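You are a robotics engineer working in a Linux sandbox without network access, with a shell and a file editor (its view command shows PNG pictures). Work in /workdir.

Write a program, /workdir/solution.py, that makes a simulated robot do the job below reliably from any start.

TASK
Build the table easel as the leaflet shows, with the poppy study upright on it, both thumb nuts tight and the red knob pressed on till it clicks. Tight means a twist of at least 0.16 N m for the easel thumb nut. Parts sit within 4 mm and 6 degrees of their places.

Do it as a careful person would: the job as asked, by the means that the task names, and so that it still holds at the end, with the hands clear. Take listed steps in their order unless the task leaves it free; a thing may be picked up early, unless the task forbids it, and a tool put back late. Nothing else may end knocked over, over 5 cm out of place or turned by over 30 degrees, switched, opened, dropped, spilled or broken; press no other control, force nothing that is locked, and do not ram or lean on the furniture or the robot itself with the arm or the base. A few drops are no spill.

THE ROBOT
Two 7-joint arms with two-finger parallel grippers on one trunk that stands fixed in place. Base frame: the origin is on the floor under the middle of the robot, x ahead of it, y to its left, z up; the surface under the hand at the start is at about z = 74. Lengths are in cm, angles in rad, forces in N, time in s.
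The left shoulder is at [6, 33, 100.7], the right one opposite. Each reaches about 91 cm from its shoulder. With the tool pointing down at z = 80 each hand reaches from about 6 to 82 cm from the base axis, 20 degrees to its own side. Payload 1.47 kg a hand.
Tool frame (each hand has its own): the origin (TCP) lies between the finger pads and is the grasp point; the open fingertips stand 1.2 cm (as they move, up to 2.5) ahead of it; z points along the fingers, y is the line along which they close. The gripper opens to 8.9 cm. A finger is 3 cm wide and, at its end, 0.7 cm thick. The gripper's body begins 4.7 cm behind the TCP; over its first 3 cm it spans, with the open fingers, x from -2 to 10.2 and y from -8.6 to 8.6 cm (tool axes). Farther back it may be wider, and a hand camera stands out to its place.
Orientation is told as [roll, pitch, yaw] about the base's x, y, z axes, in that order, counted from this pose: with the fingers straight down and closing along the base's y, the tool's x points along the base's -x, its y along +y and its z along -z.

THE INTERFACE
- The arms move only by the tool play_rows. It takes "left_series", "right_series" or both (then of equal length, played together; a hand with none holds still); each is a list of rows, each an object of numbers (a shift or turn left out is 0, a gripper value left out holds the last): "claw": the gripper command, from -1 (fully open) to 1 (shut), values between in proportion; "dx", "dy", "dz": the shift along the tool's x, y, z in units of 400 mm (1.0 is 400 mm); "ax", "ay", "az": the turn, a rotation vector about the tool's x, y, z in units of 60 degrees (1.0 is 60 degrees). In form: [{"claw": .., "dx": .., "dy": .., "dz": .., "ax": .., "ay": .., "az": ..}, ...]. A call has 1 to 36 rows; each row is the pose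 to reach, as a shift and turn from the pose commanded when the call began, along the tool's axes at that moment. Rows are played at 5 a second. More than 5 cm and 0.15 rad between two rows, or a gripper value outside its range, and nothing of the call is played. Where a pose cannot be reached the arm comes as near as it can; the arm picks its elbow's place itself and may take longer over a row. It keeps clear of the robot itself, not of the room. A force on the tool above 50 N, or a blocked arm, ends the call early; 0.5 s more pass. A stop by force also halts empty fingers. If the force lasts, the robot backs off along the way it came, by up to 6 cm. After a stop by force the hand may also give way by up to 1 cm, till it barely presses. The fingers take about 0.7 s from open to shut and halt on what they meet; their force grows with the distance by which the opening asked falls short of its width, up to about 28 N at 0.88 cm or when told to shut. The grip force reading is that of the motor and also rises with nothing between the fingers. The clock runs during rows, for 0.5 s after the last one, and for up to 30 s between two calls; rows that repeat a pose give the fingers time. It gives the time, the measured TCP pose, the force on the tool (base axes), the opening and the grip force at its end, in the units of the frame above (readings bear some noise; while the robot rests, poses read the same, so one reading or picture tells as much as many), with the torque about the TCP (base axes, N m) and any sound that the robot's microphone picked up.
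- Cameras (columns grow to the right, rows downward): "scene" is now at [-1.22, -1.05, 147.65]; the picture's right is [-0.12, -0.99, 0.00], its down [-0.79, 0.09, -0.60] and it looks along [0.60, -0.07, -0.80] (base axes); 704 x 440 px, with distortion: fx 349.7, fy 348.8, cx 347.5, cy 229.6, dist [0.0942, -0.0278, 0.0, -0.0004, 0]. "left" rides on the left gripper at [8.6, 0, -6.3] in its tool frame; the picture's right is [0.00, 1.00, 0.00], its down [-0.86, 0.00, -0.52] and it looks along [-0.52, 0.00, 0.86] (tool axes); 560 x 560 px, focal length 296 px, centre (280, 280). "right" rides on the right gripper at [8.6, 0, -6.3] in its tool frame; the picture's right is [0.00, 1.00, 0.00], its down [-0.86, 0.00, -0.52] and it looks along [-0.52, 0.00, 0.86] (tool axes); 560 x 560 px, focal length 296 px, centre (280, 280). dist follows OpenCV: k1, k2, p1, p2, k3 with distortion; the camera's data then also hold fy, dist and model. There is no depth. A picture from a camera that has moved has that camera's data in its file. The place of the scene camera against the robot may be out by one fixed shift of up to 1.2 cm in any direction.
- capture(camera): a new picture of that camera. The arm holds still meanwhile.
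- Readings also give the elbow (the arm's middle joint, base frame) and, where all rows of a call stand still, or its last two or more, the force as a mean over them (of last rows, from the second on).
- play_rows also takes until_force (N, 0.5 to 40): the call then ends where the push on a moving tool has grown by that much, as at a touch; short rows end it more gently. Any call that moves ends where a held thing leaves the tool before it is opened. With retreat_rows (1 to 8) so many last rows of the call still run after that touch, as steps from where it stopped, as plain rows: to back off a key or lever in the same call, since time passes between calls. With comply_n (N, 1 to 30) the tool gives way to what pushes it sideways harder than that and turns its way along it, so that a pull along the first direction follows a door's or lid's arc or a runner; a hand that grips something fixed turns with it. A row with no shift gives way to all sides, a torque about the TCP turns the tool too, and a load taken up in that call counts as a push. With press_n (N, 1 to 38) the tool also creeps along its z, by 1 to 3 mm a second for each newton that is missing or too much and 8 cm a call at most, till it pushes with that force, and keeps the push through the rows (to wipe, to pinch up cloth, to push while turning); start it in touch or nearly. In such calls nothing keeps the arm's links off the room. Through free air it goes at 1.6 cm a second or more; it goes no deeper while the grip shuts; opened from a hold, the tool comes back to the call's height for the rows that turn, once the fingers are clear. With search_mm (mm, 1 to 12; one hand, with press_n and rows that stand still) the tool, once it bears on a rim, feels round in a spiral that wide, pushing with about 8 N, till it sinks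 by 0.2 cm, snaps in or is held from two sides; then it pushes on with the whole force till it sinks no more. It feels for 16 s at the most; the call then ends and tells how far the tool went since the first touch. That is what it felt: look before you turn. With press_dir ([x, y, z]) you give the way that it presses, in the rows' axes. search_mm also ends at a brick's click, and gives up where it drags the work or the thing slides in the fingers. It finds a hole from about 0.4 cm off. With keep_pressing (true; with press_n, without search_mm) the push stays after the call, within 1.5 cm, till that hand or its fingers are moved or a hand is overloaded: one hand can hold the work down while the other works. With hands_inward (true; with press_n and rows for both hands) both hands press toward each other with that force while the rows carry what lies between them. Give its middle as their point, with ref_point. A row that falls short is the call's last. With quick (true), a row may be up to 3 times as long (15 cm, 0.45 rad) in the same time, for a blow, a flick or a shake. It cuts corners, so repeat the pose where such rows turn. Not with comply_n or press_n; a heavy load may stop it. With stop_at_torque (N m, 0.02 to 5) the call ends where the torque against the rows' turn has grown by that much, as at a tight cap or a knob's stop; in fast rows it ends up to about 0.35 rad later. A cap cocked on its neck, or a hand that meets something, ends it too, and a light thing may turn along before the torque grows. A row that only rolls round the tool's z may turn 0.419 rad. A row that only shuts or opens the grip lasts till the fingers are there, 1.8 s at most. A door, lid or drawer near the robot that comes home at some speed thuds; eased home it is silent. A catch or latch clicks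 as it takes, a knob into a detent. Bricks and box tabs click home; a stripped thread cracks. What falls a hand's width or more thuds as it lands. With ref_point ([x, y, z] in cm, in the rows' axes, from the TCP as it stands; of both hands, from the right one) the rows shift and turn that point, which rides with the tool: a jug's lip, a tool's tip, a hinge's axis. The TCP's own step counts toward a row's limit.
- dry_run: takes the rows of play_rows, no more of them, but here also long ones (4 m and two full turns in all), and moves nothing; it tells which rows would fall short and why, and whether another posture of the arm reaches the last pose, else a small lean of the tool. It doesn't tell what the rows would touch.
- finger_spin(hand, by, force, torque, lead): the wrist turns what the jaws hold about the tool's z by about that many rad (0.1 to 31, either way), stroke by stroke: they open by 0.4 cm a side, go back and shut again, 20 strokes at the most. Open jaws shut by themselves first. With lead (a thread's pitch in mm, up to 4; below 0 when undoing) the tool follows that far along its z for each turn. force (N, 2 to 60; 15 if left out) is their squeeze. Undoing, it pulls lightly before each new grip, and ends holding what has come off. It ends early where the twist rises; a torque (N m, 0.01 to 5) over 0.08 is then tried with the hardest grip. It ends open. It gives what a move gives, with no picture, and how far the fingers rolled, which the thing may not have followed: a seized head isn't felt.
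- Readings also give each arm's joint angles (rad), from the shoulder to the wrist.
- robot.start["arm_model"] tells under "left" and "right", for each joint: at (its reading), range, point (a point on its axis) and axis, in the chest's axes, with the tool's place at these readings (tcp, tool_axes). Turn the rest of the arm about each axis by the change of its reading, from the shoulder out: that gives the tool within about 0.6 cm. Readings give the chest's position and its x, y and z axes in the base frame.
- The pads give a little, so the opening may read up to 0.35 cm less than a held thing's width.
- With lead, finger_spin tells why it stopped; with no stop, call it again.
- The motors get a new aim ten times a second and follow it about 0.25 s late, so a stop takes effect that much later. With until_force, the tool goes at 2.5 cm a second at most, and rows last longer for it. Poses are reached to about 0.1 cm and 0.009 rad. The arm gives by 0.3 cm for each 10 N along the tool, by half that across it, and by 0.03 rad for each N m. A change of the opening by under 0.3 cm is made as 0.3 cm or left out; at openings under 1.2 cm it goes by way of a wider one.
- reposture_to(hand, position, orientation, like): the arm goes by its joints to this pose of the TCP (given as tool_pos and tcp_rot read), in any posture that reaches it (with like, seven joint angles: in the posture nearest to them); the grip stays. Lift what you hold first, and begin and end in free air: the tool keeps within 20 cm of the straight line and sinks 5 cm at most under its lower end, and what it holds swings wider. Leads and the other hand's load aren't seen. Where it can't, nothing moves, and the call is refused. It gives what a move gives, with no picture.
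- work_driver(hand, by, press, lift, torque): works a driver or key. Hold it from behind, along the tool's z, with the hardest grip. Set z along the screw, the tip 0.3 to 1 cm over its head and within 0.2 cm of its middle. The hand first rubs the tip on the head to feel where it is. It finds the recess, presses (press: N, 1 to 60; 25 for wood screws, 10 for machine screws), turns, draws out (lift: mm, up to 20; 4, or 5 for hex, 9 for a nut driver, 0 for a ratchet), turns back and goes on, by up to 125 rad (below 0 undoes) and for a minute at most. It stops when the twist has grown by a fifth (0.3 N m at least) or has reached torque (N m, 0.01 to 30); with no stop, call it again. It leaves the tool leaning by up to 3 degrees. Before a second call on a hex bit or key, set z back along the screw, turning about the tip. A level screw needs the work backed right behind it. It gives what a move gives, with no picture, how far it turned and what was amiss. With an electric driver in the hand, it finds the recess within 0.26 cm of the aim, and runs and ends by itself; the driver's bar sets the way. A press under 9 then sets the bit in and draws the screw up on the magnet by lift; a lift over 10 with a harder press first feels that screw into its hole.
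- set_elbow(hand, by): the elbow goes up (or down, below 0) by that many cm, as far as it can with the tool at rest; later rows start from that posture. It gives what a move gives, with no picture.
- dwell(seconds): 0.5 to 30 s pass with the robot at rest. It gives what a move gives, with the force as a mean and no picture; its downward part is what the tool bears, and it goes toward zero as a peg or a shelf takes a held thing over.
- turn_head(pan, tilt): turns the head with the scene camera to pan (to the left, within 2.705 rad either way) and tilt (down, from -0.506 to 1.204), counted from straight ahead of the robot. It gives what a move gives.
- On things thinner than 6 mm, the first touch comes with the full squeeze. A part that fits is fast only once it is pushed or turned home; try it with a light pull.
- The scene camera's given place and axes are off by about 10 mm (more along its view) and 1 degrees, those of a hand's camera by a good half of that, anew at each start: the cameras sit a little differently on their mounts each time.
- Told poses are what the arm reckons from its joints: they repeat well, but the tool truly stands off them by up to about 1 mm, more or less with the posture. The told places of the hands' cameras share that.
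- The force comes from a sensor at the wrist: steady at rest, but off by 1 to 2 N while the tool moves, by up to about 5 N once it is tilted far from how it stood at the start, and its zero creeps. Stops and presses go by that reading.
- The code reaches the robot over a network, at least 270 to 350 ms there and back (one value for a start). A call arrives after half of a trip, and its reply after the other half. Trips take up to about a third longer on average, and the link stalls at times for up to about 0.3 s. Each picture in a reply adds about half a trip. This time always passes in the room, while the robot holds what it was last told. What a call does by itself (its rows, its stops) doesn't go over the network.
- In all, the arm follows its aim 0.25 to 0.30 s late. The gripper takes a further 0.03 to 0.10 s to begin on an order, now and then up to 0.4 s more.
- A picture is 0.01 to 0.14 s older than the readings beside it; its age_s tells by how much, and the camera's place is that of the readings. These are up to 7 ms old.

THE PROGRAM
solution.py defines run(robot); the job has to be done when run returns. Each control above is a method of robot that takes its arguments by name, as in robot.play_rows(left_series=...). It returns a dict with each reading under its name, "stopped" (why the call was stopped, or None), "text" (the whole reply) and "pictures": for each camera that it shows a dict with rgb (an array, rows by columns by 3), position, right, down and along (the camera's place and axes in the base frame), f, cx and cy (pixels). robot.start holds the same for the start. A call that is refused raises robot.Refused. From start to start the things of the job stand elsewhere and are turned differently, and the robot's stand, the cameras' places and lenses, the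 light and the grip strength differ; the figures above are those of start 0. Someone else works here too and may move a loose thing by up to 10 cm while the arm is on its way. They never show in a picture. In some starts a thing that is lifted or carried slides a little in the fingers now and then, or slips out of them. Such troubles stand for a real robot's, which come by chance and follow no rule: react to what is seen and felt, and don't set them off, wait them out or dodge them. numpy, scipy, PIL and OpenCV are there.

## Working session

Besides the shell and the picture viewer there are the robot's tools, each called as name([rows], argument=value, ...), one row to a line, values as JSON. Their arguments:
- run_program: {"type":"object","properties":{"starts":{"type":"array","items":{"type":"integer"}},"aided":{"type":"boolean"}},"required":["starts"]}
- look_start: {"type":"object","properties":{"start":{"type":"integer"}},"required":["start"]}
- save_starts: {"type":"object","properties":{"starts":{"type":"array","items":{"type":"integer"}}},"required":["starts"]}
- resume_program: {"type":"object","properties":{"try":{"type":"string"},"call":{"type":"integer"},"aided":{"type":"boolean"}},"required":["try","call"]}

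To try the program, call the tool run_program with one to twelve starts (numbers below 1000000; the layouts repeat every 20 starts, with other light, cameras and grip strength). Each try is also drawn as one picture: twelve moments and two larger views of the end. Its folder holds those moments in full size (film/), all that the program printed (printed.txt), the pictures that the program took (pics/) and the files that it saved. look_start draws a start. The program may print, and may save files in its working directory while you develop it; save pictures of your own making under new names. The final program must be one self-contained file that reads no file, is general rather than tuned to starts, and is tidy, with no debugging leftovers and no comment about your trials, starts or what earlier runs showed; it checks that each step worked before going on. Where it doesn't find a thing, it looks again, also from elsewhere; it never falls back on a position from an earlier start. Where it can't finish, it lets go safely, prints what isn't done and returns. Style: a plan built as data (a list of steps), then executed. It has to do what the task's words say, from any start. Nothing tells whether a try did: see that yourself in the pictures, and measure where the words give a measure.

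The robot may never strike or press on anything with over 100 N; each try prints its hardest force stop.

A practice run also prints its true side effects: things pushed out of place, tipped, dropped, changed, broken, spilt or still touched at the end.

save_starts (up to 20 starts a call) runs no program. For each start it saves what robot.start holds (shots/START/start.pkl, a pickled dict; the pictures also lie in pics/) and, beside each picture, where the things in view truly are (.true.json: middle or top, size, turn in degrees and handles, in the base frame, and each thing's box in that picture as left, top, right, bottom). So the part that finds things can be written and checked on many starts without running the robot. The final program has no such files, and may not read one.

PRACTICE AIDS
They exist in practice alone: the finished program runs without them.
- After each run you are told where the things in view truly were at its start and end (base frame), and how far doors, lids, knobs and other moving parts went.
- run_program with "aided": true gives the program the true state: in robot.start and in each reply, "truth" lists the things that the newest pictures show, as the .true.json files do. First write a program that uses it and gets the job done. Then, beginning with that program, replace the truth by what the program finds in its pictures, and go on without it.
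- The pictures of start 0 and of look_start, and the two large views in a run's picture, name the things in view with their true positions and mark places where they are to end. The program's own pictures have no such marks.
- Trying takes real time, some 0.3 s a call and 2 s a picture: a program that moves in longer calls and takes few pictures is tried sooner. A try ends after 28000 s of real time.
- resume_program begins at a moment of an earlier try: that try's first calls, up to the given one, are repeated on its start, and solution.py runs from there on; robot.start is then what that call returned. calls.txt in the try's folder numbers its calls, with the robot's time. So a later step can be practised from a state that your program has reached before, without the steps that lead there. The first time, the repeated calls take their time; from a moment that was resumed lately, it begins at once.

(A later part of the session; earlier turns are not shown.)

```bash
cd /workdir; cat dev.py; cat src/d_vision.py
```

```text
"""development helpers (not part of the solution)"""
import glob,pickle,json,sys,os,time
import numpy as np, cv2
from geo import load, loadpic
def source(parts=None):
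    return ''.join(open(f).read() for f in sorted(glob.glob('/workdir/src/[a-y]_*.py')) if parts is None or os.path.basename(f)[0] in parts)
def overlay(sightings,scale=2,crop=None,view=None,gamma=0.8):
    v=view or sightings[0].view
    im=cv2.resize(v.rgb[:,:,::-1],None,fx=scale,fy=scale,interpolation=cv2.INTER_CUBIC); im=(255*(im/255.)**gamma).astype(np.uint8).copy()
    allp=[]
    for s in sightings:
        if s.view is not v or not len(s): continue
        px,n,_=s.linearise([]); allp.append(px)
        for p,m,t in zip(px,s.miss,s.trust):
            c=(0,255,0) if abs(m)<1.2 and t>0.3 else (0,0,255)
            cv2.circle(im,tuple(np.round(((p+.5)*scale-.5)*16).astype(int)),14,c,-1,cv2.LINE_AA,4)
    if crop is True and allp:
        a=np.vstack(allp); lo=np.maximum(a.min(0)-15,0); hi=a.max(0)+15; crop=(lo[0],hi[0],lo[1],hi[1])
    if crop is not None and crop is not True:
        x0,x1,y0,y1=[int(k*scale) for k in crop]; im=im[y0:y1,x0:x1]
    return im
def tile(ims,out,width=2000,labels=None):
    rows=[];cur=[];w=0
    for k,i in enumerate(ims):
        if labels is not None:
            i=i.copy(); cv2.putText(i,str(labels[k]),(3,14),0,0.5,(0,0,0),3); cv2.putText(i,str(labels[k]),(3,14),0,0.5,(0,255,255),1)
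        if cur and w+i.shape[1]>width: rows.append(cur);cur=[];w=0
        cur.append(i);w+=i.shape[1]+3
    rows.append(cur); R=[]
    for r in rows:
        h=max(i.shape[0] for i in r); R.append(np.hstack([np.pad(i,((0,h-i.shape[0]+3),(0,3),(0,0))) for i in r]))
    w=max(r.shape[1] for r in R); cv2.imwrite(out,np.vstack([np.pad(r,((0,0),(0,w-r.shape[1]),(0,0))) for r in R]))
np.set_printoptions(precision=3,suppress=True,linewidth=200)
def log(d):
    f=open(d+'/log.pkl','rb'); o=[]
    while 1:
        try: o.append(pickle.load(f))
        except (EOFError,pickle.UnpicklingError): break
    files=sorted((g for g in glob.glob(d+'/pics/*.png') if int(os.path.basename(g).split('_')[0])>0),key=lambda g:int(os.path.basename(g).split('_')[0]))
    caps=[e for e in o if e[1]=='capture' and isinstance(e[3],dict)]
    for e,g in zip(caps,files[-len(caps):]): e[3]['file']=g
    return o
def picture(d,entry):
    n,name,k,o=entry; side=k['camera']; assert side in o['file']; p=dict(o['pictures'][side]); p['rgb']=cv2.imread(o['file'])[:,:,::-1].copy(); return p
# ---------------------------------------------------------------------------- fitting edges

COLOURS = dict(    # lower and upper bounds on View.tint
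    table=((-0.9, -0.06, -0.09), (0.5, 0.065, 0.11)),
    beech=((-0.45, 0.06, 0.05), (0.5, 0.3, 0.32)),
    walnut=((-2.0, 0.08, -0.15), (-0.28, 0.38, 0.22)),
    brass=((-1.5, -0.15, 0.36), (1.0, 0.4, 3.0)),
    red=((-2.0, 0.45, -1.0), (1.0, 3.0, 0.03)),
    clay=((-3.0, 0.38, -0.05), (1.0, 1.2, 0.5)),
    green=((-3.0, -3.0, -0.3), (0.0, -0.16, 0.2)),
    white=((-1.5, -0.15, -1.0), (1.0, 0.1, -0.1)),
    paper=((-1.5, -0.3, -1.0), (1.5, 0.1, -0.055)),
    poppy=((-2.0, 0.3, -1.0), (1.0, 3.0, 1.0)),
    dark=((-5.0, -1.0, -1.0), (-0.55, 1.0, 1.0)))


class Guess:
    """A pose, with what is expected of it: a home pose and the covariance of a twist from there."""

    def __init__(self, T=SAME, cm=0.1, rad=0.01):
        self.T = self.nominal = T
        self.doubt(cm, rad)

    def doubt(self, cm, rad, loose=1):
        """Opens the pose to a new fit. In the directions marked loose it is expected where it
        last was, in the others where it nominally belongs."""
        self.home = self.nominal @ from_twist(to_twist(inv(self.nominal) @ self.T) * loose)
        self.cov = np.diag(np.r_[np.ones(3) * cm, np.ones(3) * rad] ** 2)

    def settle(self, loose):
        """Takes it as having moved for good in the directions marked loose."""
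        self.nominal = self.nominal @ from_twist(to_twist(inv(self.nominal) @ self.T) * loose)


def resolve(chain):
    """The product of a chain of poses and guesses, and the frame of each guess in it."""
    T, frames = np.eye(4), []
    for link in chain:
        T = T @ (link.T if isinstance(link, Guess) else link)
        if isinstance(link, Guess):
            frames.append((link, T))
    return T, frames


class View:
    """One picture. The chain to its camera is the tool's told pose, its drift from there, and the
    camera's mount."""
    MIX = np.float32([[0.33, 0.45, 0.22], [1.3, -1.3, 0.0], [0.45, 0.45, -0.9]])

    def __init__(self, picture, chain, robot):
        self.rgb = np.asarray(picture["rgb"])[..., :3]
        self.chain, self.robot = chain, robot
        _, self.drift, self.mount = chain
        self.f = float(picture["f"])
        self.centre = np.array([picture["cx"], picture["cy"]], float) - 0.5
        self.size = np.array(self.rgb.shape[1::-1])
        mixed = cv2.transform(self.rgb.astype(np.float32), self.MIX)
        smooth = cv2.GaussianBlur(mixed, (0, 0), 0.6)
        smooth[..., 1:] = cv2.GaussianBlur(mixed[..., 1:], (0, 0), 1.0)
        light = cv2.blur(smooth[..., 0], (21, 21))[..., None] + 40
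        self.slopes = [cv2.Scharr(smooth, cv2.CV_32F, *d) / (32 * light) for d in ((1, 0), (0, 1))]

    @property
    def T(self):
        return resolve(self.chain)[0]

    def project(self, points):
        local = moved(inv(self.T), points)
        depth = np.maximum(local[..., 2:], 1e-3)
        return self.f * local[..., :2] / depth + self.centre, depth[..., 0]

    def contains(self, pixels, border=4):
        return ((pixels > border) & (pixels < self.size - 1 - border)).all(-1)

    def clear_of(self, boxes):
        """A mask of the pixels that none of the boxes covers."""
        mask = np.ones(self.rgb.shape[:2], np.uint8)
        for corners in moved(inv(self.T), boxes.corners()):
            a, b = corners[corners[:, 2] > 1, None], corners[corners[:, 2] <= 1]
            if len(a):
                cuts = a + (b - a) * (1 - a[..., 2:]) / (b - a)[..., 2:]
                points = np.vstack([a[:, 0], cuts.reshape(-1, 3)])
                pixels = self.f * points[:, :2] / points[:, 2:] + self.centre
                cv2.fillConvexPoly(mask, cv2.convexHull(np.int32(pixels.round())), 0)
        return mask

    def tint(self):
        """Log brightness, red over green and green over blue, against the table nearby."""
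        logs = np.log(cv2.GaussianBlur(self.rgb.astype(np.float32), (0, 0), 0.8) + 8)
        tint = cv2.transform(logs, np.float32([[1 / 3] * 3, [1, -1, 0], [0, 1, -1]]))
        coarse = tint[4::8, 4::8]
        top = 1 - self.clear_of(Boxes.of(((40, -56, TABLE - 1), (86, 40, TABLE))))
        sample = coarse[(top * self.clear_of(self.robot))[4::8, 4::8] & (coarse[..., 2] > 0.12) > 0]
        sample = sample[::1 + len(sample) // 600]
        if not len(sample):
            sample = coarse[::3, ::3].reshape(-1, 3)
        kin = np.exp(-(((sample[:, None] - sample) / (0.25, 0.02, 0.03)) ** 2).sum(2) / 2)
        table = sample[kin.sum(1).argmax()]
        for width in (12, 7, 4):
            like = np.exp(-(((coarse - table) / (0.25, 0.025, 0.05)) ** 2).sum(2) / 2)
            table = ((cv2.GaussianBlur(like[..., None] * coarse, (0, 0), width) + 0.01 * table)
                     / (cv2.GaussianBlur(like, (0, 0), width)[..., None] + 0.01))
        return tint - cv2.resize(np.float32(table), tuple(self.size))

    def shows(self, colour):
        return cv2.inRange(self.tint, *COLOURS[colour]) // 255

    def bears(self, mark, pixels):
        """How far a mark holds for the pixels: they show a colour, or the first lies in a hole."""
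        if mark.startswith("no "):
            return 1 - self.bears(mark[3:], pixels)
        columns, rows = np.int32(pixels.round()).T
        if mark == "hole":
            light = self.tint[rows, columns, 0]
            return float(light[0] < light[1:].min() - 0.3)
        return self.shows(mark)[rows, columns].mean()

    def strength(self, pixels, normals, reach):
        """How clear an edge lies at each step along the normals, from -reach to reach."""
        steps = np.arange(-reach, reach + 1, dtype=np.float32)
        grid = pixels[:, None] + steps[:, None] * normals[:, None]
        tangents = (normals[:, ::-1] * (1, -1))[:, None]
        grids = [np.float32(grid + k * tangents) for k in (-1.3, 0, 1.3)]
        gx, gy = (sum(cv2.remap(s, g, None, cv2.INTER_LINEAR) for g in grids) / 3
                  for s in self.slopes)
        nx, ny = np.float32(normals.T)[:, :, None, None]
        across = np.linalg.norm(gx * nx + gy * ny, axis=2)
        return np.maximum(across - 0.5 * np.linalg.norm(gx * ny - gy * nx, axis=2), 0)


class Sighting:
    """The edges of one shape that a view should show, and where the picture has them."""
    STEP = 4.0      # pixels between the points
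    SWELL = 0.25    # pixels by which a shape may look larger or smaller than it is
    FAINT = 0.02

    def __init__(self, view, shape, chain, blockers=None):
        self.view, self.shape, self.chain = view, shape, chain
        self.blockers = Boxes() if blockers is None else blockers
        self.select()

    def select(self):
        T, eye = resolve(self.chain)[0], self.view.T[:3, 3]
        points, tangents = self.shape.outline(moved(inv(T), eye), self.STEP / self.view.f)
        pixels, depth = self.view.project(moved(T, points))
        keep = np.flatnonzero(self.view.contains(pixels) & (depth > 2))
        keep = keep[~self.blockers.hide(moved(T, points[keep]), eye)]
        self.points, self.tangents = points[keep], tangents[keep]
        self.miss = np.full(len(keep), np.inf)
        self.trust = np.zeros(len(keep))

    def __len__(self):
        return len(self.points)

    def linearise(self, free):
        """Pixels, edge normals, and how the edges move along those with the free guesses."""
        T, own = resolve(self.chain)
        C, others = resolve(self.view.chain)
        world = moved(T, self.points)
        local = moved(inv(C), world)
        image = local[:, :2] / local[:, 2:]
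        t = self.tangents @ T[:3, :3].T @ C[:3, :3]
        normals = unit(t[:, :2] - image * t[:, 2:])[:, ::-1] * (1, -1)
        pull = np.column_stack([normals, -(normals * image).sum(1)]) * self.view.f / local[:, 2:]
        pull = pull @ C[:3, :3].T
        J = np.zeros((len(world), 6 * len(free)))
        for frames, sign in ((own, 1), (others, -1)):
            for guess, F in frames:
                if guess in free:
                    k = 6 * free.index(guess)
                    J[:, k:k + 3] += sign * pull @ F[:3, :3]
                    J[:, k + 3:k + 6] += sign * np.cross(world - F[:3, 3], pull) @ F[:3, :3]
        return self.view.f * image + self.view.centre, normals, J

    def match(self, reach):
        """Takes for each point the clearest edge nearby."""
        pixels, normals, _ = self.linearise([])
        g = self.view.strength(pixels, normals, int(np.ceil(reach)) + 1)
        left, mid, right = g[:, :-2], g[:, 1:-1], g[:, 2:]
        steps = np.arange(mid.shape[1]) - mid.shape[1] // 2
        peak = (mid >= left) & (mid > right)
        offset = steps + peak * 0.5 * (right - left) / np.maximum(2 * mid - left - right, 1e-9)
        clear = peak * mid ** 2 / (mid ** 2 + self.FAINT ** 2)
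        rows, best = np.arange(len(g)), (clear / (1 + (offset / reach * 1.5) ** 2)).argmax(1)
        self.found = pixels + offset[rows, best, None] * normals
        self.trust = clear[rows, best]
        self.miss = offset[rows, best]

    def support(self):
        """The number of points that lie on an edge of the picture."""
        return float((np.minimum(self.trust / 0.4, 1) * (abs(self.miss) < 1.2)).sum())


def support(sightings, fewest=0):
    """The share of the expected edge points, or of so many, that the pictures bear out."""
    return sum(s.support() for s in sightings) / max(sum(map(len, sightings)), fewest, 12)


def in_view(sightings):
    """Whether enough of a shape lies in view to judge by."""
    return sum(len(s) for s in sightings) >= 25


def marked(sightings):
    """The share of the shapes' marks that look as they should."""
    verdicts = [0.5]
    for s in sightings:
        T, eye = resolve(s.chain)[0], s.view.T[:3, 3]
        for mark, points, normal in s.shape.marks:
            points = moved(T, points)
            pixels, _ = s.view.project(points)
            if (s.view.contains(pixels) & ~s.blockers.hide(points, eye)
                    & (unit(eye - points) @ T[:3, :3] @ normal > 0.2)).all():
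                verdicts.append(s.view.bears(mark, pixels))
    return np.mean(verdicts)


def search(sightings, guess, cov):
    """Moves a guess to where the edges agree best, anywhere within the covariance."""
    root = np.linalg.cholesky(cov + 1e-12 * np.eye(6))
    tables, slopes = [], []
    parts = [(s, *s.linearise([guess])) for s in sightings if len(s)]
    if not parts:
        return False
    swing = np.percentile(np.linalg.norm(np.vstack([p[3] for p in parts]) @ root, axis=1), 90)
    if swing < 0.8:
        return False
    reach = int(min(3 * swing + 2, 70))
    every = max(1, sum(len(p[0]) for p in parts) // 220)
    for s, pixels, normals, J in parts:
        g = s.view.strength(pixels[::every], normals[::every], reach)
        tables.append(g ** 2 / (g ** 2 + (1.5 * s.FAINT) ** 2))
        slopes.append(J[::every] @ root)
    table, slope = np.vstack(tables), np.float32(np.vstack(slopes))
    table = np.pad(table - ndimage.uniform_filter1d(table, 9) * 0.5, ((0, 0), (1, 1)))
    first = (np.arange(len(table)) * table.shape[1])[:, None]
    random = np.random.default_rng(0)
    tried, blur = np.vstack([np.zeros(6), random.normal(size=(2500, 6)) * 1.2]), min(swing / 4, 4)
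    for _ in range(6):
        soft = ndimage.gaussian_filter1d(table, max(blur, 0.6)).ravel()
        at = np.clip(slope @ np.float32(tried.T) + reach + 1.5, 0, table.shape[1] - 1)
        score = soft[first + at.astype(np.int32)].mean(0)
        score = score / max(score.max(), 1e-6) - 0.008 * (tried ** 2).sum(1)
        best = tried[np.argsort(-score)[:40]]
        stiffness = slope.T @ slope / len(slope) / max(blur, 0.5) ** 2 + 4 * np.eye(6)
        jitter = random.normal(size=(1000, 6)) @ np.linalg.inv(np.linalg.cholesky(stiffness))
        tried, blur = np.vstack([best, np.repeat(best, 25, 0) + 0.6 * jitter]), blur * 0.6
    guess.T = guess.T @ from_twist(root @ best[0])
    return True


def fit(sightings, free, rough=(), reaches=(3.5, 2.5, 1.8)):
    """Adjusts the free guesses so that the edges meet. Each (guess, covariance) in rough is
    searched for first."""
    prior = np.zeros((6 * len(free),) * 2)
    for k, g in enumerate(free):
        prior[6 * k:6 * k + 6, 6 * k:6 * k + 6] = np.linalg.inv(g.cov + 1e-12 * np.eye(6))
    for guess, cov in rough:
        touched = [s for s in sightings if any(link is guess for link in s.chain + s.view.chain)]
        if search(touched, guess, cov):
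            for s in touched:
                s.select()
    sightings = [s for s in sightings if len(s)]
    H = prior
    for reach in reaches:
        for s in sightings:
            s.match(reach)
        for scale in (reach / 2, reach / 3, reach / 3):
            away = np.concatenate([to_twist(inv(g.home) @ g.T) for g in free])
            H, b = prior.copy(), -prior @ away
            for s in sightings:
                pixels, normals, J = s.linearise(free)
                s.miss = ((s.found - pixels) * normals).sum(1)
                weight = 1.5 * s.trust / (1 + (s.miss / scale) ** 2) ** 2
                outward = pixels - pixels.mean(0)
                swell = (outward * normals).sum(1) / (np.sqrt(outward.var(0).sum()) + 1)
                terms = np.column_stack([J, swell, s.miss])
                M = terms.T @ (weight[:, None] * terms)
                M -= np.outer(M[-2], M[-2]) / (M[-2, -2] + 1 / s.SWELL ** 2)
                H += M[:-2, :-2]
                b += M[:-2, -1]
            for g, step in zip(free, np.linalg.solve(H, b).reshape(-1, 6)):
                g.T = g.T @ from_twist(step)
    cov = np.linalg.inv(H)
    for k, g in enumerate(free):
        g.home, g.cov = g.T, cov[6 * k:6 * k + 6, 6 * k:6 * k + 6]
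```

```bash
cd /workdir; cat runs/028_start130/pics/000_left.json; ls runs/028_start130/pics | grep png | tr '\n' ' ' | cut -c1-3500; echo; grep -c . runs/028_start130/calls.txt; grep -v "capture\|reposture\|play_rows" runs/028_start130/calls.txt | head -20; grep -c capture runs/028_start130/calls.txt
```

```text
{"position": [37.6, -2.42, 110.98], "right": [-0.0002, 1.0, -0.0012], "down": [0.8557, 0.0008, 0.5175], "along": [0.5175, -0.0009, -0.8557], "f": 296.3, "cx": 280.0, "cy": 280.0, "age_s": 0.024}000_left.png 000_right.png 000_scene.png 002_left.png 005_left.png 007_left.png 010_right.png 013_right.png 015_right.png 018_right.png 023_left.png 030_right.png 034_right.png 043_right.png 044_left.png 045_right.png 048_right.png 050_right.png 053_right.png 055_right.png 059_right.png 067_right.png 070_left.png 073_left.png 077_left.png 080_left.png 090_right.png 093_right.png 097_right.png 104_right.png 105_left.png 107_right.png 108_left.png 118_left.png 119_right.png 122_left.png 126_left.png 129_left.png 135_left.png 136_right.png 138_left.png 139_right.png 148_left.png 149_right.png 153_left.png 156_left.png 159_left.png 166_left.png 167_right.png 169_left.png 170_right.png 180_left.png 181_right.png 184_left.png 187_left.png 190_left.png 193_left.png 201_left.png 205_left.png 208_left.png 210_left.png 211_right.png 213_left.png 214_right.png 222_left.png 223_right.png 226_right.png 229_right.png 233_right.png 236_right.png 237_left.png 239_right.png 240_left.png 243_right.png 245_left.png 251_left.png 252_right.png 258_left.png 261_left.png 264_left.png 269_left.png 270_right.png 273_left.png 274_right.png 277_left.png 278_right.png 284_left.png 285_right.png 292_right.png 295_right.png 298_right.png 304_right.png 305_left.png 307_right.png 308_left.png 315_left.png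 316_right.png 320_left.png 323_left.png 326_left.png 332_left.png 333_right.png 336_left.png 337_right.png 348_left.png 349_right.png 351_left.png 352_right.png 360_left.png 361_right.png 366_right.png 369_right.png 372_right.png 377_right.png 378_left.png 380_right.png 381_left.png 385_right.png 386_left.png 388_right.png 389_left.png 391_right.png 392_left.png 399_left.png 400_right.png 403_right.png 406_right.png 410_right.png 416_right.png 417_left.png 419_right.png 420_left.png 426_left.png 427_right.png 433_left.png 436_left.png 439_left.png 444_left.png 445_right.png 447_left.png 448_right.png 454_left.png 455_right.png 459_right.png 462_right.png 465_right.png 471_right.png 472_left.png 474_right.png 475_left.png 486_left.png 487_right.png 490_right.png 493_right.png 498_left.png 499_right.png 500_left.png 501_right.png 505_right.png 507_right.png 509_right.png 512_right.png 515_right.png 518_right.png 523_right.png 524_left.png 526_right.png 527_left.png 529_right.png 530_left.png 542_left.png 543_right.png 546_right.png 549_right.png 552_right.png 556_right.png 557_left.png 559_right.png 560_left.png 567_left.png 568_right.png 571_left.png 574_left.png 577_left.png 583_left.png 584_right.png 586_left.png 587_right.png 594_left.png 595_right.png 597_right.png 600_right.png 603_right.png 611_right.png 612_left.png 614_right.png 615_left.png 621_left.png 622_right.png 625_right.png 628_right.png 631_right.png 639_right.png 640_left.png 642_right.png 643_left.png 651_left.png 652_right.png 655_right.png 658_right.png 661_right.png 664_right.png 665_left.png 667_right.png 668_left.png 675_left.png 676_right.png 

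622
431 839.3 s finger_spin
432 910.4 s finger_spin
433 931.1 s finger_spin
483 1077.4 s finger_spin
484 1138.1 s finger_spin
485 1162.4 s finger_spin
214
```

```bash
cd /workdir; python3 - <<'E'
from dev import *
d='runs/028_start130/pics/'
names='222_left 223_right 226_right 229_right 233_right 236_right 237_left 239_right 240_left 243_right 245_left 251_left 252_right 258_left 261_left 264_left 269_left 270_right 273_left 274_right 277_left 278_right 284_left 285_right'.split()
tile([cv2.resize(cv2.imread(d+n+'.png'),(330,330),interpolation=cv2.INTER_AREA) for n in names],'v/s.png',2000,names)
E
```

```text
(no output)
```

View /workdir/v/s.png

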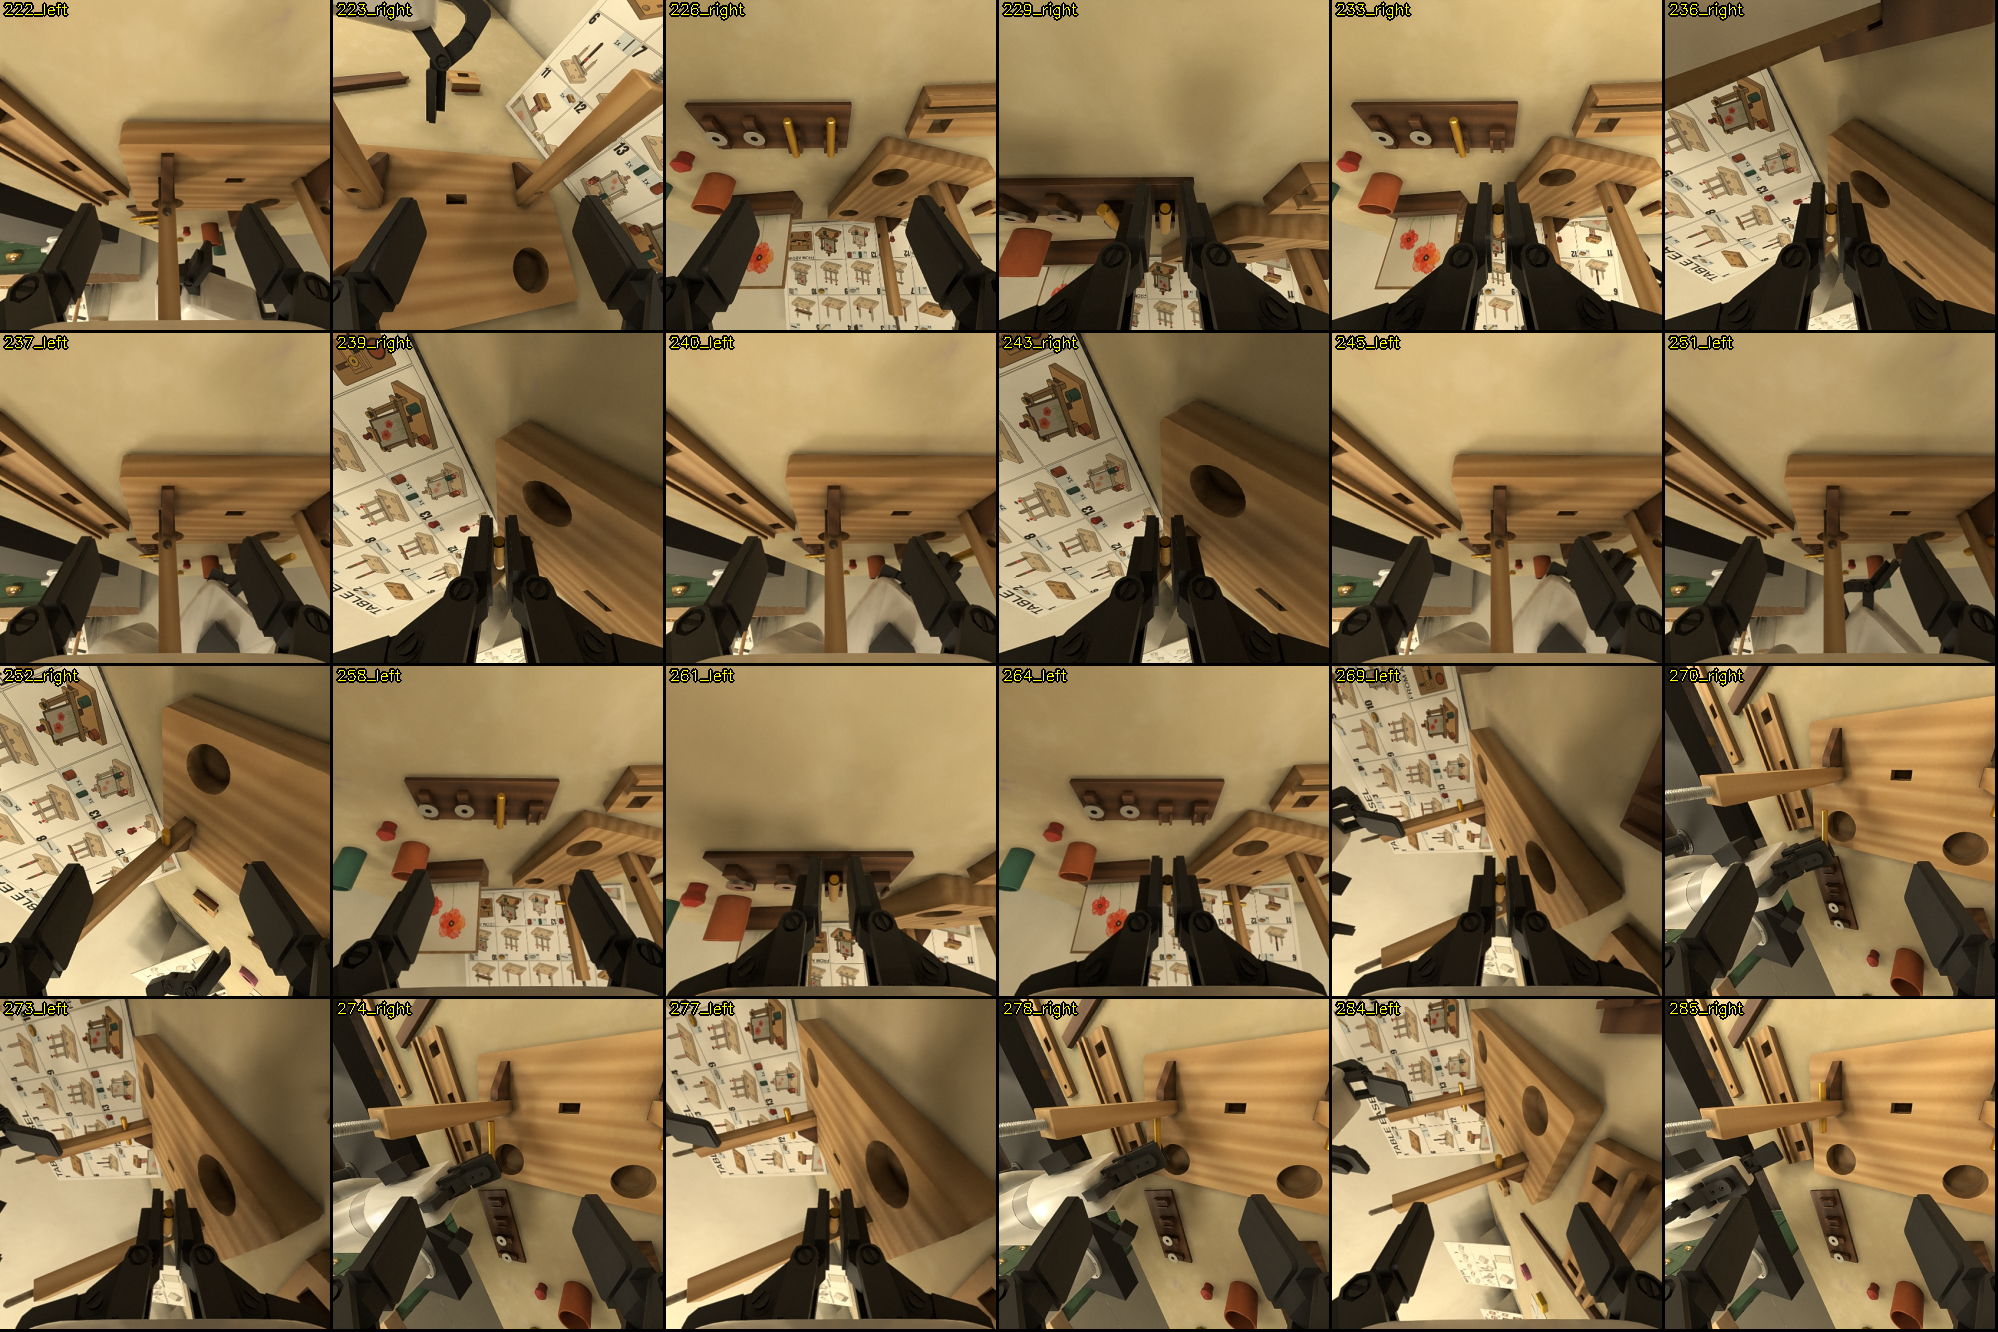

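```bash
cd /workdir; cat > pinm.py <<'E'
"""axis of a built-in pin against the base, from a run's own pictures"""
from dev import *
G={'LOG':lambda *a:None}; exec(source(),G); globals().update({k:v for k,v in G.items() if not k.startswith('__')})
run,bx,by,yaw,x,first=sys.argv[1],*map(float,sys.argv[2:7])
files=[f for f in sorted(glob.glob(f'runs/{run}/pics/*.png')) if int(os.path.basename(f)[:3])>=first and 'scene' not in f]
B=flat(bx,by,np.radians(yaw)); seat=shift(x,2,FOOT+5.6)
ims=[];lab=[]
for f in files:
    p=json.load(open(f[:-3]+'json')); p['rgb']=cv2.imread(f)[:,:,::-1].copy()
    C=np.eye(4); C[:3,:3]=np.column_stack([p['right'],p['down'],p['along']]); C[:3,3]=p['position']
    u,_,vt=np.linalg.svd(C[:3,:3]); C[:3,:3]=u@vt
    v=View(p,[C,Guess(),Guess()],Boxes())
    px,depth=v.project(moved(B@seat,np.zeros((1,3))))
    if not v.contains(px,30).all() or not 2<depth[0]<32: continue
    base=Guess(B,0.7,0.03)
    s=Sighting(v,KINDS['base'].shape,[base])
    fit([s],[base],rough=[(base,base.cov)])
    px,_=v.project(moved(base.T@seat,np.zeros((1,3))))
    r=int(v.f*5/depth[0]); c=px[0].round().astype(int)
    pad=cv2.copyMakeBorder(p['rgb'][:,:,::-1],200,200,200,200,0)
    k=280/(2*r)
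    im=cv2.resize(pad[c[1]+200-r:c[1]+200+r,c[0]+200-r:c[0]+200+r],(280,280),interpolation=cv2.INTER_CUBIC)
    im=(255*(im/255.)**.75).astype(np.uint8)
    ims.append(im); lab.append(os.path.basename(f)[:-4]+' %.2f'%support([s]))
tile(ims,'v/s.png',2000,lab); print(len(ims))
E
python3 pinm.py 028_start130 59.2 -6.7 -23 -7.5 284
```

```text
69
```

View /workdir/v/s.png

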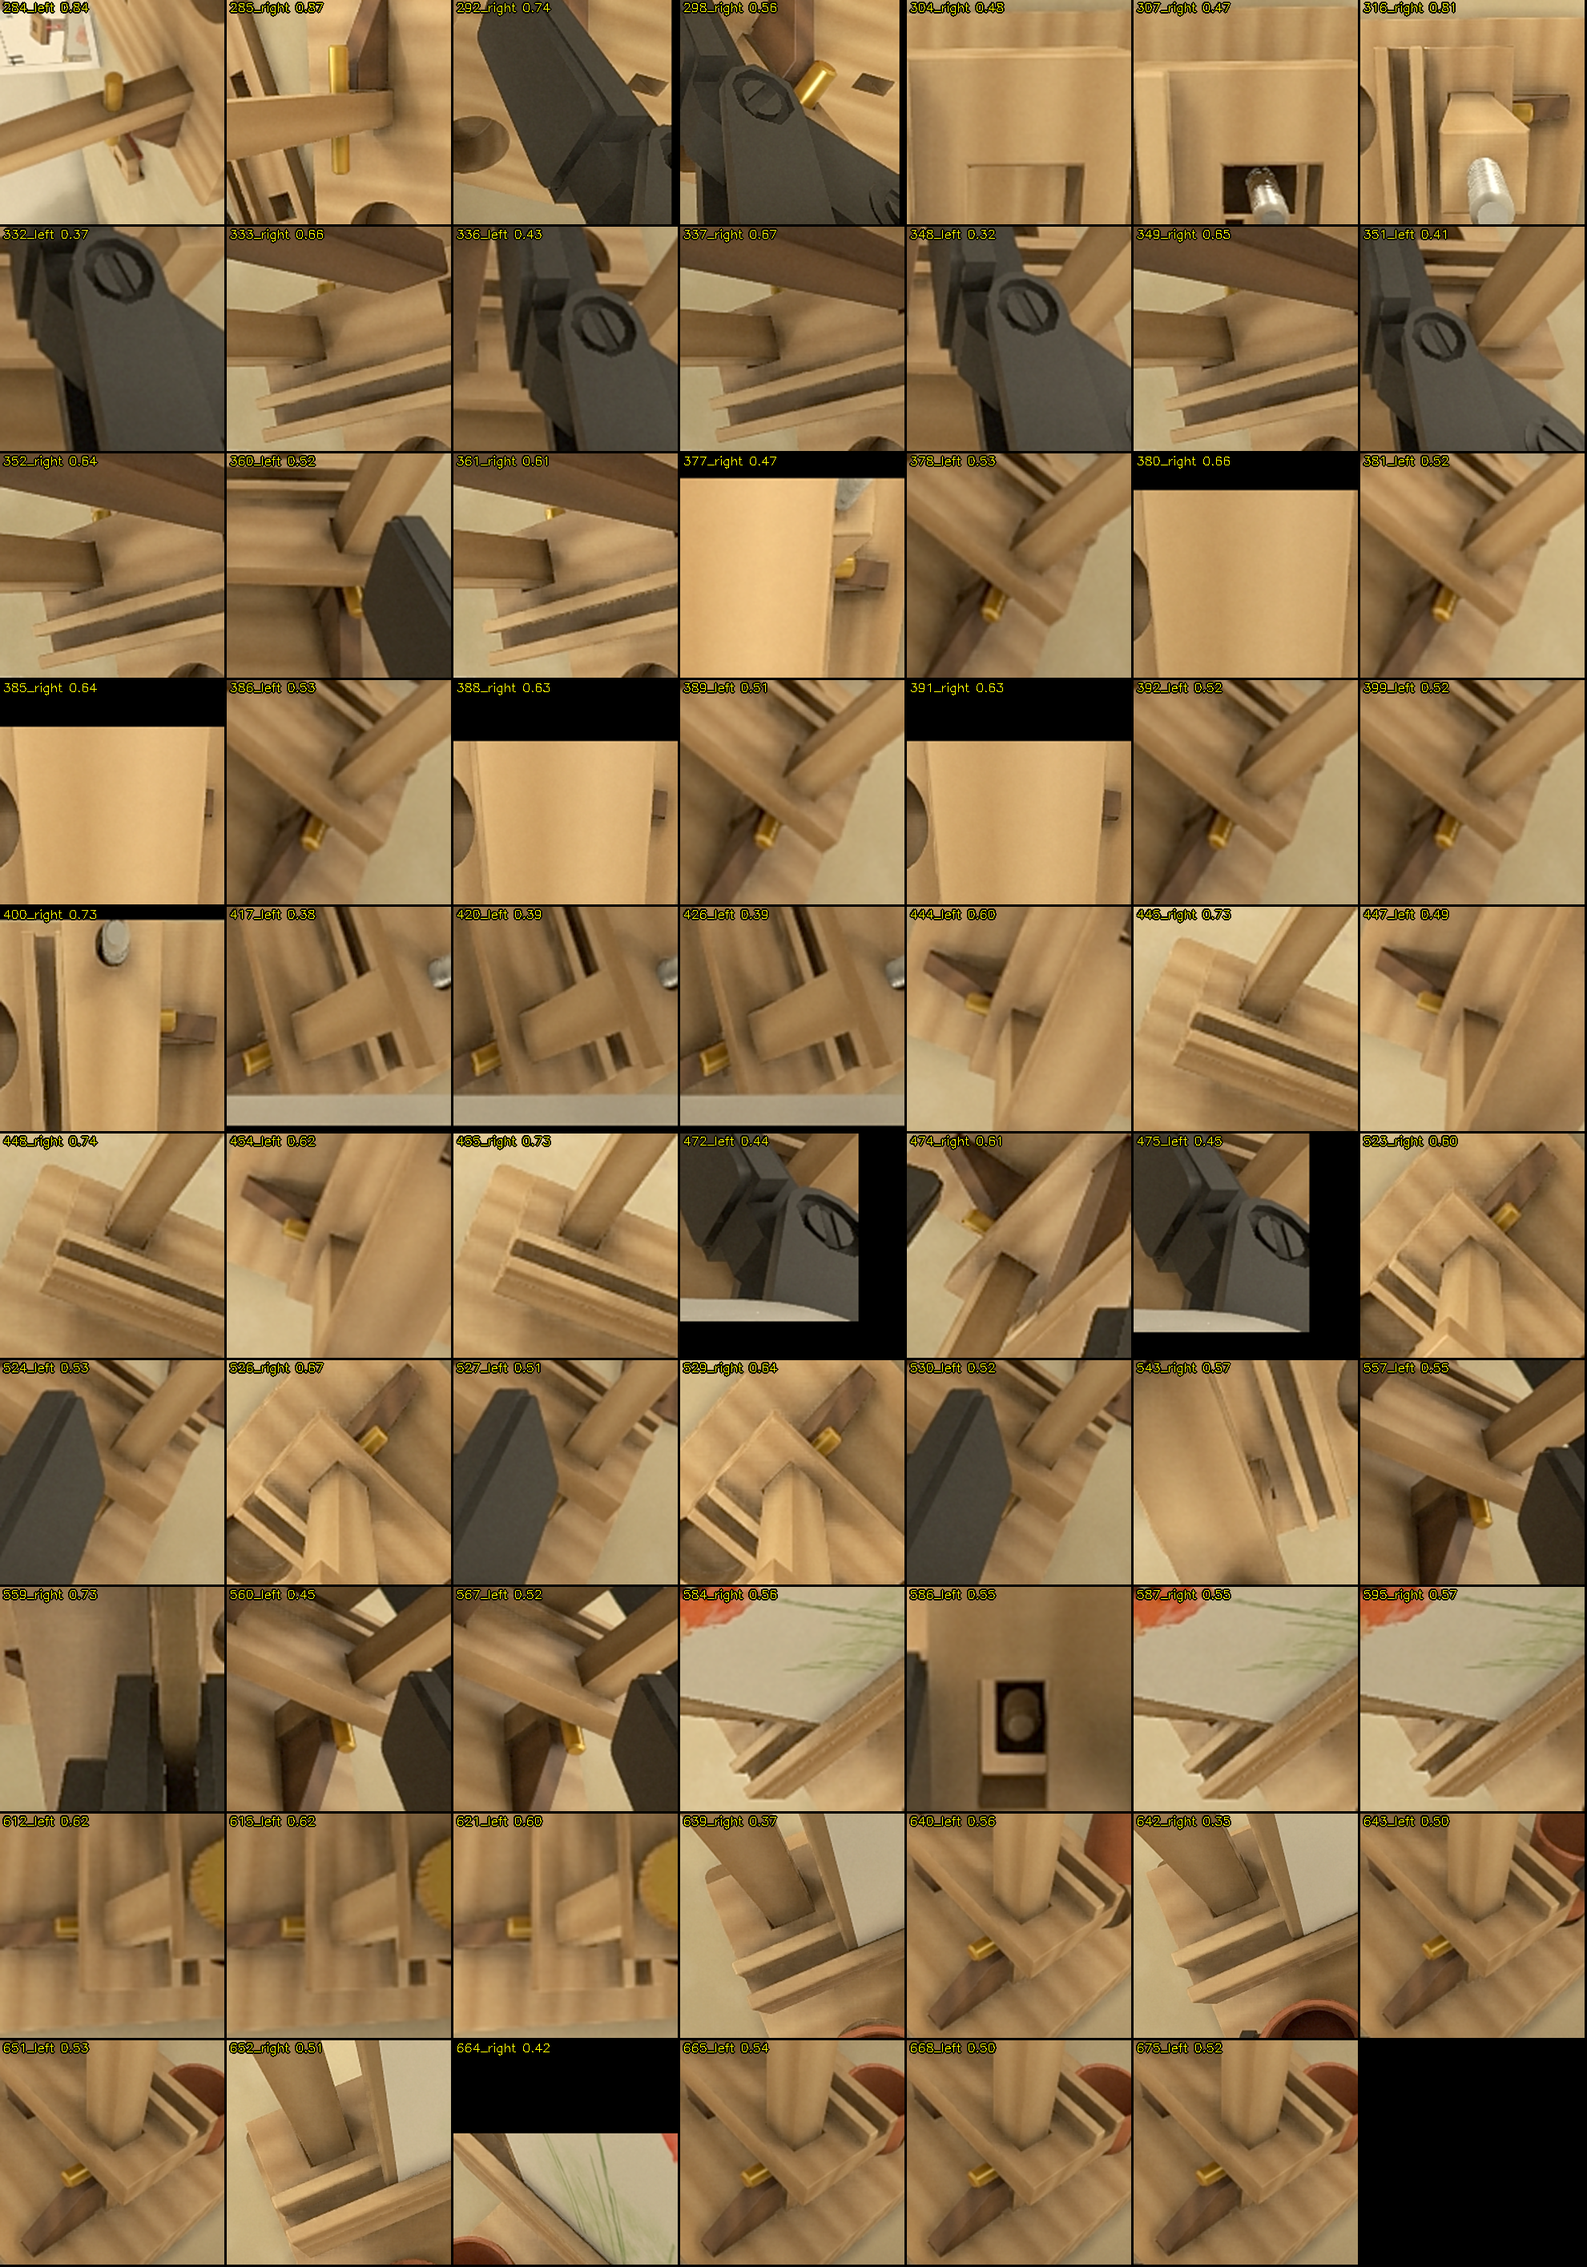

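```bash
cd /workdir; cat > pinm2.py <<'E'
from dev import *
G={'LOG':lambda *a:None}; exec(source(),G); globals().update({k:v for k,v in G.items() if not k.startswith('__')})
run,bx,by,yaw,x=sys.argv[1],*map(float,sys.argv[2:6])
B=flat(bx,by,np.radians(yaw)); seat=shift(x,2,FOOT+5.6)
ims=[];lab=[]
for n in sys.argv[6:]:
    f=f'runs/{run}/pics/{n}.png'
    p=json.load(open(f[:-3]+'json')); p['rgb']=cv2.imread(f)[:,:,::-1].copy()
    C=np.eye(4); C[:3,:3]=np.column_stack([p['right'],p['down'],p['along']]); C[:3,3]=p['position']
    u,_,vt=np.linalg.svd(C[:3,:3]); C[:3,:3]=u@vt
    v=View(p,[C,Guess(),Guess()],Boxes())
    base=Guess(B,0.6,0.02)
    parts=[('base',SAME)]+[(k,shift(xx,y,FOOT)) for xx in (-7.5,7.5) for k,y in (('upright',2),('brace',4.825))]
    if int(n[:3])>310: parts.append(('ledge',shift(0,1.05,FOOT+6)))
    extra=[('rail',shift(0,2,FOOT+17.3))] if int(n[:3])>395 else []
    def blk(): return Boxes.join(KINDS[k].shape.core.at(base.T@T) for k,T in parts+extra)
    S=[Sighting(v,KINDS[k].shape,[base,T],blk()) for k,T in parts]
    fit(S,[base],rough=[(base,base.cov)])
    base.cov=np.diag([.2**2]*3+[.01**2]*3)
    S=[Sighting(v,KINDS[k].shape,[base,T],blk()) for k,T in parts]
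    fit(S,[base])
    pin=Guess(seat,np.array([0.02,0.2,0.02]),np.array([0.02,1e-3,0.15]))
    P=Sighting(v,KINDS['pin'].shape,[base,pin],blk())
    fit([P],[pin],rough=[(pin,pin.cov)])
    tw=to_twist(inv(seat)@pin.T)
    print(n,'easel support %.2f'%support(S),'pin pts',len(P),'support %.2f'%support([P]),'shift',tw[:3].round(2),'yaw deg %.1f +- %.1f'%(np.degrees(tw[5]),np.degrees(pin.cov[5,5]**.5)))
    px,depth=v.project(moved(base.T@seat,np.array([[0,1.8,0]])))
    r=int(v.f*3.5/depth[0]); c=px[0].round().astype(int); sc=max(2,round(480/(2*r)))
    ims.append(overlay(S+[P],sc,(max(c[0]-r,0),c[0]+r,max(c[1]-r,0),c[1]+r))); lab.append(n)
tile(ims,'v/s.png',2000,lab)
E
python3 pinm2.py 028_start130 59.2 -6.7 -23 -7.5 285_right 316_right 386_left 400_right 526_right 560_left 621_left 675_left
```

```text
285_right easel support 0.88 pin pts 30 support 0.90 shift [-0.    0.01  0.  ] yaw deg -0.4 +- 0.8
316_right easel support 0.92 pin pts 8 support 0.67 shift [0.   0.11 0.  ] yaw deg -0.4 +- 0.9
386_left easel support 0.72 pin pts 11 support 0.92 shift [ 0.   -0.14  0.  ] yaw deg -0.7 +- 1.2
400_right easel support 0.95 pin pts 3 support 0.17 shift [0.  0.1 0. ] yaw deg -0.3 +- 1.5
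526_right easel support 0.81 pin pts 14 support 0.93 shift [0.   0.01 0.  ] yaw deg -1.6 +- 1.0
560_left easel support 0.67 pin pts 19 support 0.84 shift [ 0.   -0.11  0.  ] yaw deg 1.4 +- 1.5
621_left easel support 0.82 pin pts 10 support 0.75 shift [ 0.    0.01 -0.  ] yaw deg -1.5 +- 1.3
675_left easel support 0.72 pin pts 21 support 0.58 shift [-0.   -0.14  0.  ] yaw deg -1.8 +- 1.1
```

```bash
cd /workdir; sed -n 95,196p src/i_handle.py; sed -n 275,345p src/i_handle.py
```

```text
    def grasp(self, thing, stance):
        """Closes the hand on a thing. If a look shows it elsewhere, it is only found again."""
        arm, grip = stance.arm, stance.grip
        opening = grip.width + 2 * grip.play
        LOG("grasp", thing.kind.name, arm.side, (list(thing.kind.grips) + thing.makeshifts + [grip]).index(grip), round(stance.cost, 2), stance.T[:3, 3])
        thing.tried.append(stance)
        self.travel(arm, stance.hover, stance.q, stance.sweep(), opening)
        least = 0.55 if thing.carrier else max(0.78 - 0.17 * thing.misses["unclear"], 0.44)
        if not self.scene.confirms(self.look(arm), thing, least) and not thing.carrier:
            before = thing.T
            self.relocate(thing, before[:3, 3])
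            thing.misses["unclear"] += 1 if thing.kind.like(before, thing.T, 1, 0.3) else 0.35
            return False
        part = thing.T @ thing.kind.turns[stance.tag]
        if thing.kind.axis is not None:
            part = pose(part[:3, 3], aligned(stance.T @ inv(grip.T), part, thing.kind.axis))
        goal = part @ grip.T
        LOG("off by", gap(goal, stance.T))
        if (gap(goal, stance.T) > np.array([1.0, 0.2])).any():
            return False
        way = stance.hover[:3, 3] - stance.T[:3, 3]
        sides = hand_boxes(opening + 2).at(along(goal, way, [0.35, 0.6]))
        near = 1 if sides.touch(self.scene.boxes([thing]), 0.5) or not thing.level else 0.6
        arm.move(pose(near * way) @ goal, opening=opening)
        arm.move(goal, step=0.5, until_force=5)
        if gap(goal, arm.tool)[0] < 0.3 and self.still_there(arm, thing):
            if grip.dip:
                arm.move(goal @ shift(0, 0, grip.dip), step=0.07, until_force=2)
            arm.set_fingers(0)
            if -0.5 < arm.opening - grip.width < 0.3:
                thing.set(inv(arm.tool) @ part, arm, shift(0, 0, finger_reach(grip.width) - 0.7))
                arm.load, arm.grip, arm.clicked = thing, grip, False
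                return True
            arm.set_fingers(opening)
        LOG("missed")
        arm.move(pose(way) @ goal)
        if not thing.carrier:
            self.scene.find(thing, self.views_round(thing.T[:3, 3]), True, 0.6)
        return False

    def still_there(self, arm, thing):
        """Whether a last look from between the open fingers leaves no doubt about the thing."""
        seen, nudge = self.scene.sightings(thing, self.look(arm)), Guess(cm=0.1, rad=0.01)
        seen[0].chain = seen[0].chain + [nudge]
        fit(seen, [nudge])
        LOG("still there", len(seen[0]), support(seen), SHOW([seen[0].view], seen))
        return len(seen[0]) < 40 or support(seen) > 0.45

    def take(self, thing, stance):
        """Grasps and lifts a thing, and sees how it sits in the fingers."""
        arm, way = stance.arm, thing.exit
        if not self.grasp(thing, stance):
            return False
        arm.move(pose(unit(way)) @ arm.aim, pose(way) @ arm.aim)
        self.check_load(arm)
        return True

    def check_load(self, arm, *others, earlier=()):
        """Measures the held thing anew, with any things that it is to meet; gives the sightings
        of those."""
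        if not arm.holds():
            raise Trouble(f"the {arm.load.kind.name} is no longer in the fingers")
        views = self.look(arm, self.other(arm)) if others else self.look(arm)
        places = [thing.T for thing in others]
        _, *seen = self.scene.measure(views, [arm.load, *others], earlier)
        guess = arm.load.guess
        LOG("in hand", to_twist(inv(guess.nominal) @ guess.T))
        if (gap(guess.nominal, guess.T) > np.array([0.25, 0.04])).any():
            guess.settle((1, 0, 1, 0, 1, 0))
        for thing, sightings, T in zip(others, seen, places):
            if gap(T, thing.T)[0] > 1.5 or in_view(sightings) and support(sightings) < 0.45:
                raise Trouble(f"the {thing.kind.name} is not where it was")
        return sum(seen, [])

    # ---- setting down

    def held(self, arm):
        """The grip that the hand has on its load, as last seen."""
        return Grip(inv(arm.load.local), arm.grip.width, 0, arm.grip.play)

    def let_go(self, arm):
        arm.load, arm.engaged = None, False
        arm.set_fingers(min(arm.grip.width + 2 * arm.grip.play, WIDE_OPEN))
        self.withdraw(arm, 1.5)

    def set_down(self, arm, stance):
        """Carries the load to a stance over the table and leaves it there."""
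        thing = arm.load
        self.travel(arm, stance.hover, stance.q, stance.sweep())
        part = inv(self.ABOVE) @ stance.T @ inv(stance.grip.T)
        self.check_load(arm)
        goal = part @ inv(thing.local)
        arm.move(pose(0.7 * thing.LIFT) @ goal)
        if not arm.move(pose(0.8 * Z) @ goal, step=0.5, until_force=5):
            raise Trouble(f"something is in the way of the {thing.kind.name}")
        arm.move(pose(-0.3 * Z) @ goal, step=0.12, until_force=2.5)
        thing.set(part)
        thing.misses.clear()
        thing.tried.clear()
        self.let_go(arm)

        for k, stance in sorted(options, key=lambda option: option[1].cost)[:60]:
            links = arm.linkage.links(q[k][None]), taker.linkage.links(stance.q[None])
            if stance.sweep().touch(links[0], 2.5) or links[1].touch(holder.at(tools[k]), 2.5):
                continue
            LOG("hand over", thing.kind.name)
            with contextlib.suppress(NoWay):
                arm.engaged = False
                self.travel(arm, tools[k], q[k])
                arm.engaged = True
                if not self.grasp(thing, stance):
                    break
                self.let_go(arm)
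                return True
        arm.engaged = False
        return False

    def set_aside(self, arm, laters, keep_out=Boxes()):
        """Sets the load down where one of the wishes in laters, or else any, can take it again.
        If this hand cannot, the other one does."""
        thing = arm.load
        for holder in (arm, self.other(arm)):
            if holder is arm or self.hand_over(arm, self.wishes(thing.kind, SPARE)):
                for wishes in (laters, self.wishes(thing.kind)):
                    stance = self.putting(thing, {(holder, self.held(holder)): 0}, wishes, keep_out)
                    if stance:
                        return self.set_down(holder, stance)
        raise NoWay(f"the {thing.kind.name} can be neither set down nor handed over")

    def regrip(self, arm, wanted):
        """Brings the load nearer to being held in one of the wanted ways."""
        kind = arm.load.kind
        stance = self.putting(arm.load, {(arm, self.held(arm)): 0}, wanted, Boxes())
        if stance:
            self.set_down(arm, stance)
        elif not (self.hand_over(arm, wanted) or self.hand_over(arm, self.wishes(kind, SPARE))):
            self.set_aside(arm, wanted)

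    def take_up(self, thing, laters, keep_out=Boxes(), waiting=()):
        """Takes up a loose thing, best in a grip that can set it down for one of the wishes in
        laters, and gives the arm. Loose parts that hem it in go first, but not those that are
        themselves waiting for it."""
        waiting = [thing, *waiting]
        for _ in range(5):
            usual = [grip for grip in thing.kind.grips if thing.level or not grip.dip]
            wishes = list(itertools.product(self.arms, usual + thing.makeshifts))
            picks = {(s.arm, s.grip): s for s in self.picks(thing, wishes)[::-1]}
            if not picks:
                hemmed = self.picks(thing, wishes, set(self.scene.movable()) - set(waiting))
                if not hemmed:
                    thing.misses["hemmed in"] += 1
                    raise NoWay(f"no hand can get at the {thing.kind.name}")
                self.clear(hemmed[0].sweep().grown(1.2), waiting)
                continue
            ranked = sorted(picks, key=lambda wish: picks[wish].cost)
            limit = picks[ranked[0]].cost + 2.5
            regular = [wish for wish in ranked if wish[1] in usual and picks[wish].cost < limit]
            nows = {wish: picks[wish].cost for wish in ranked[:8] + regular[:4]}
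            put = self.putting(thing, nows, laters, keep_out)
            pick = picks[(put.arm, put.grip) if put else next(iter(nows))]
            if self.take(thing, pick):
                return pick.arm
        raise Trouble(f"the {thing.kind.name} could not be taken up")

    def shift_thing(self, thing, keep_out, waiting=()):
        """Moves a loose part out of some room, to where it is easy to take up again."""
        laters = self.wishes(thing.kind, 0.5)
        self.set_aside(self.take_up(thing, laters, keep_out, waiting), laters, keep_out)

    def empty_hand(self, arm):
        if arm.load:
            self.set_aside(arm, self.wishes(arm.load.kind, 0.5))
```

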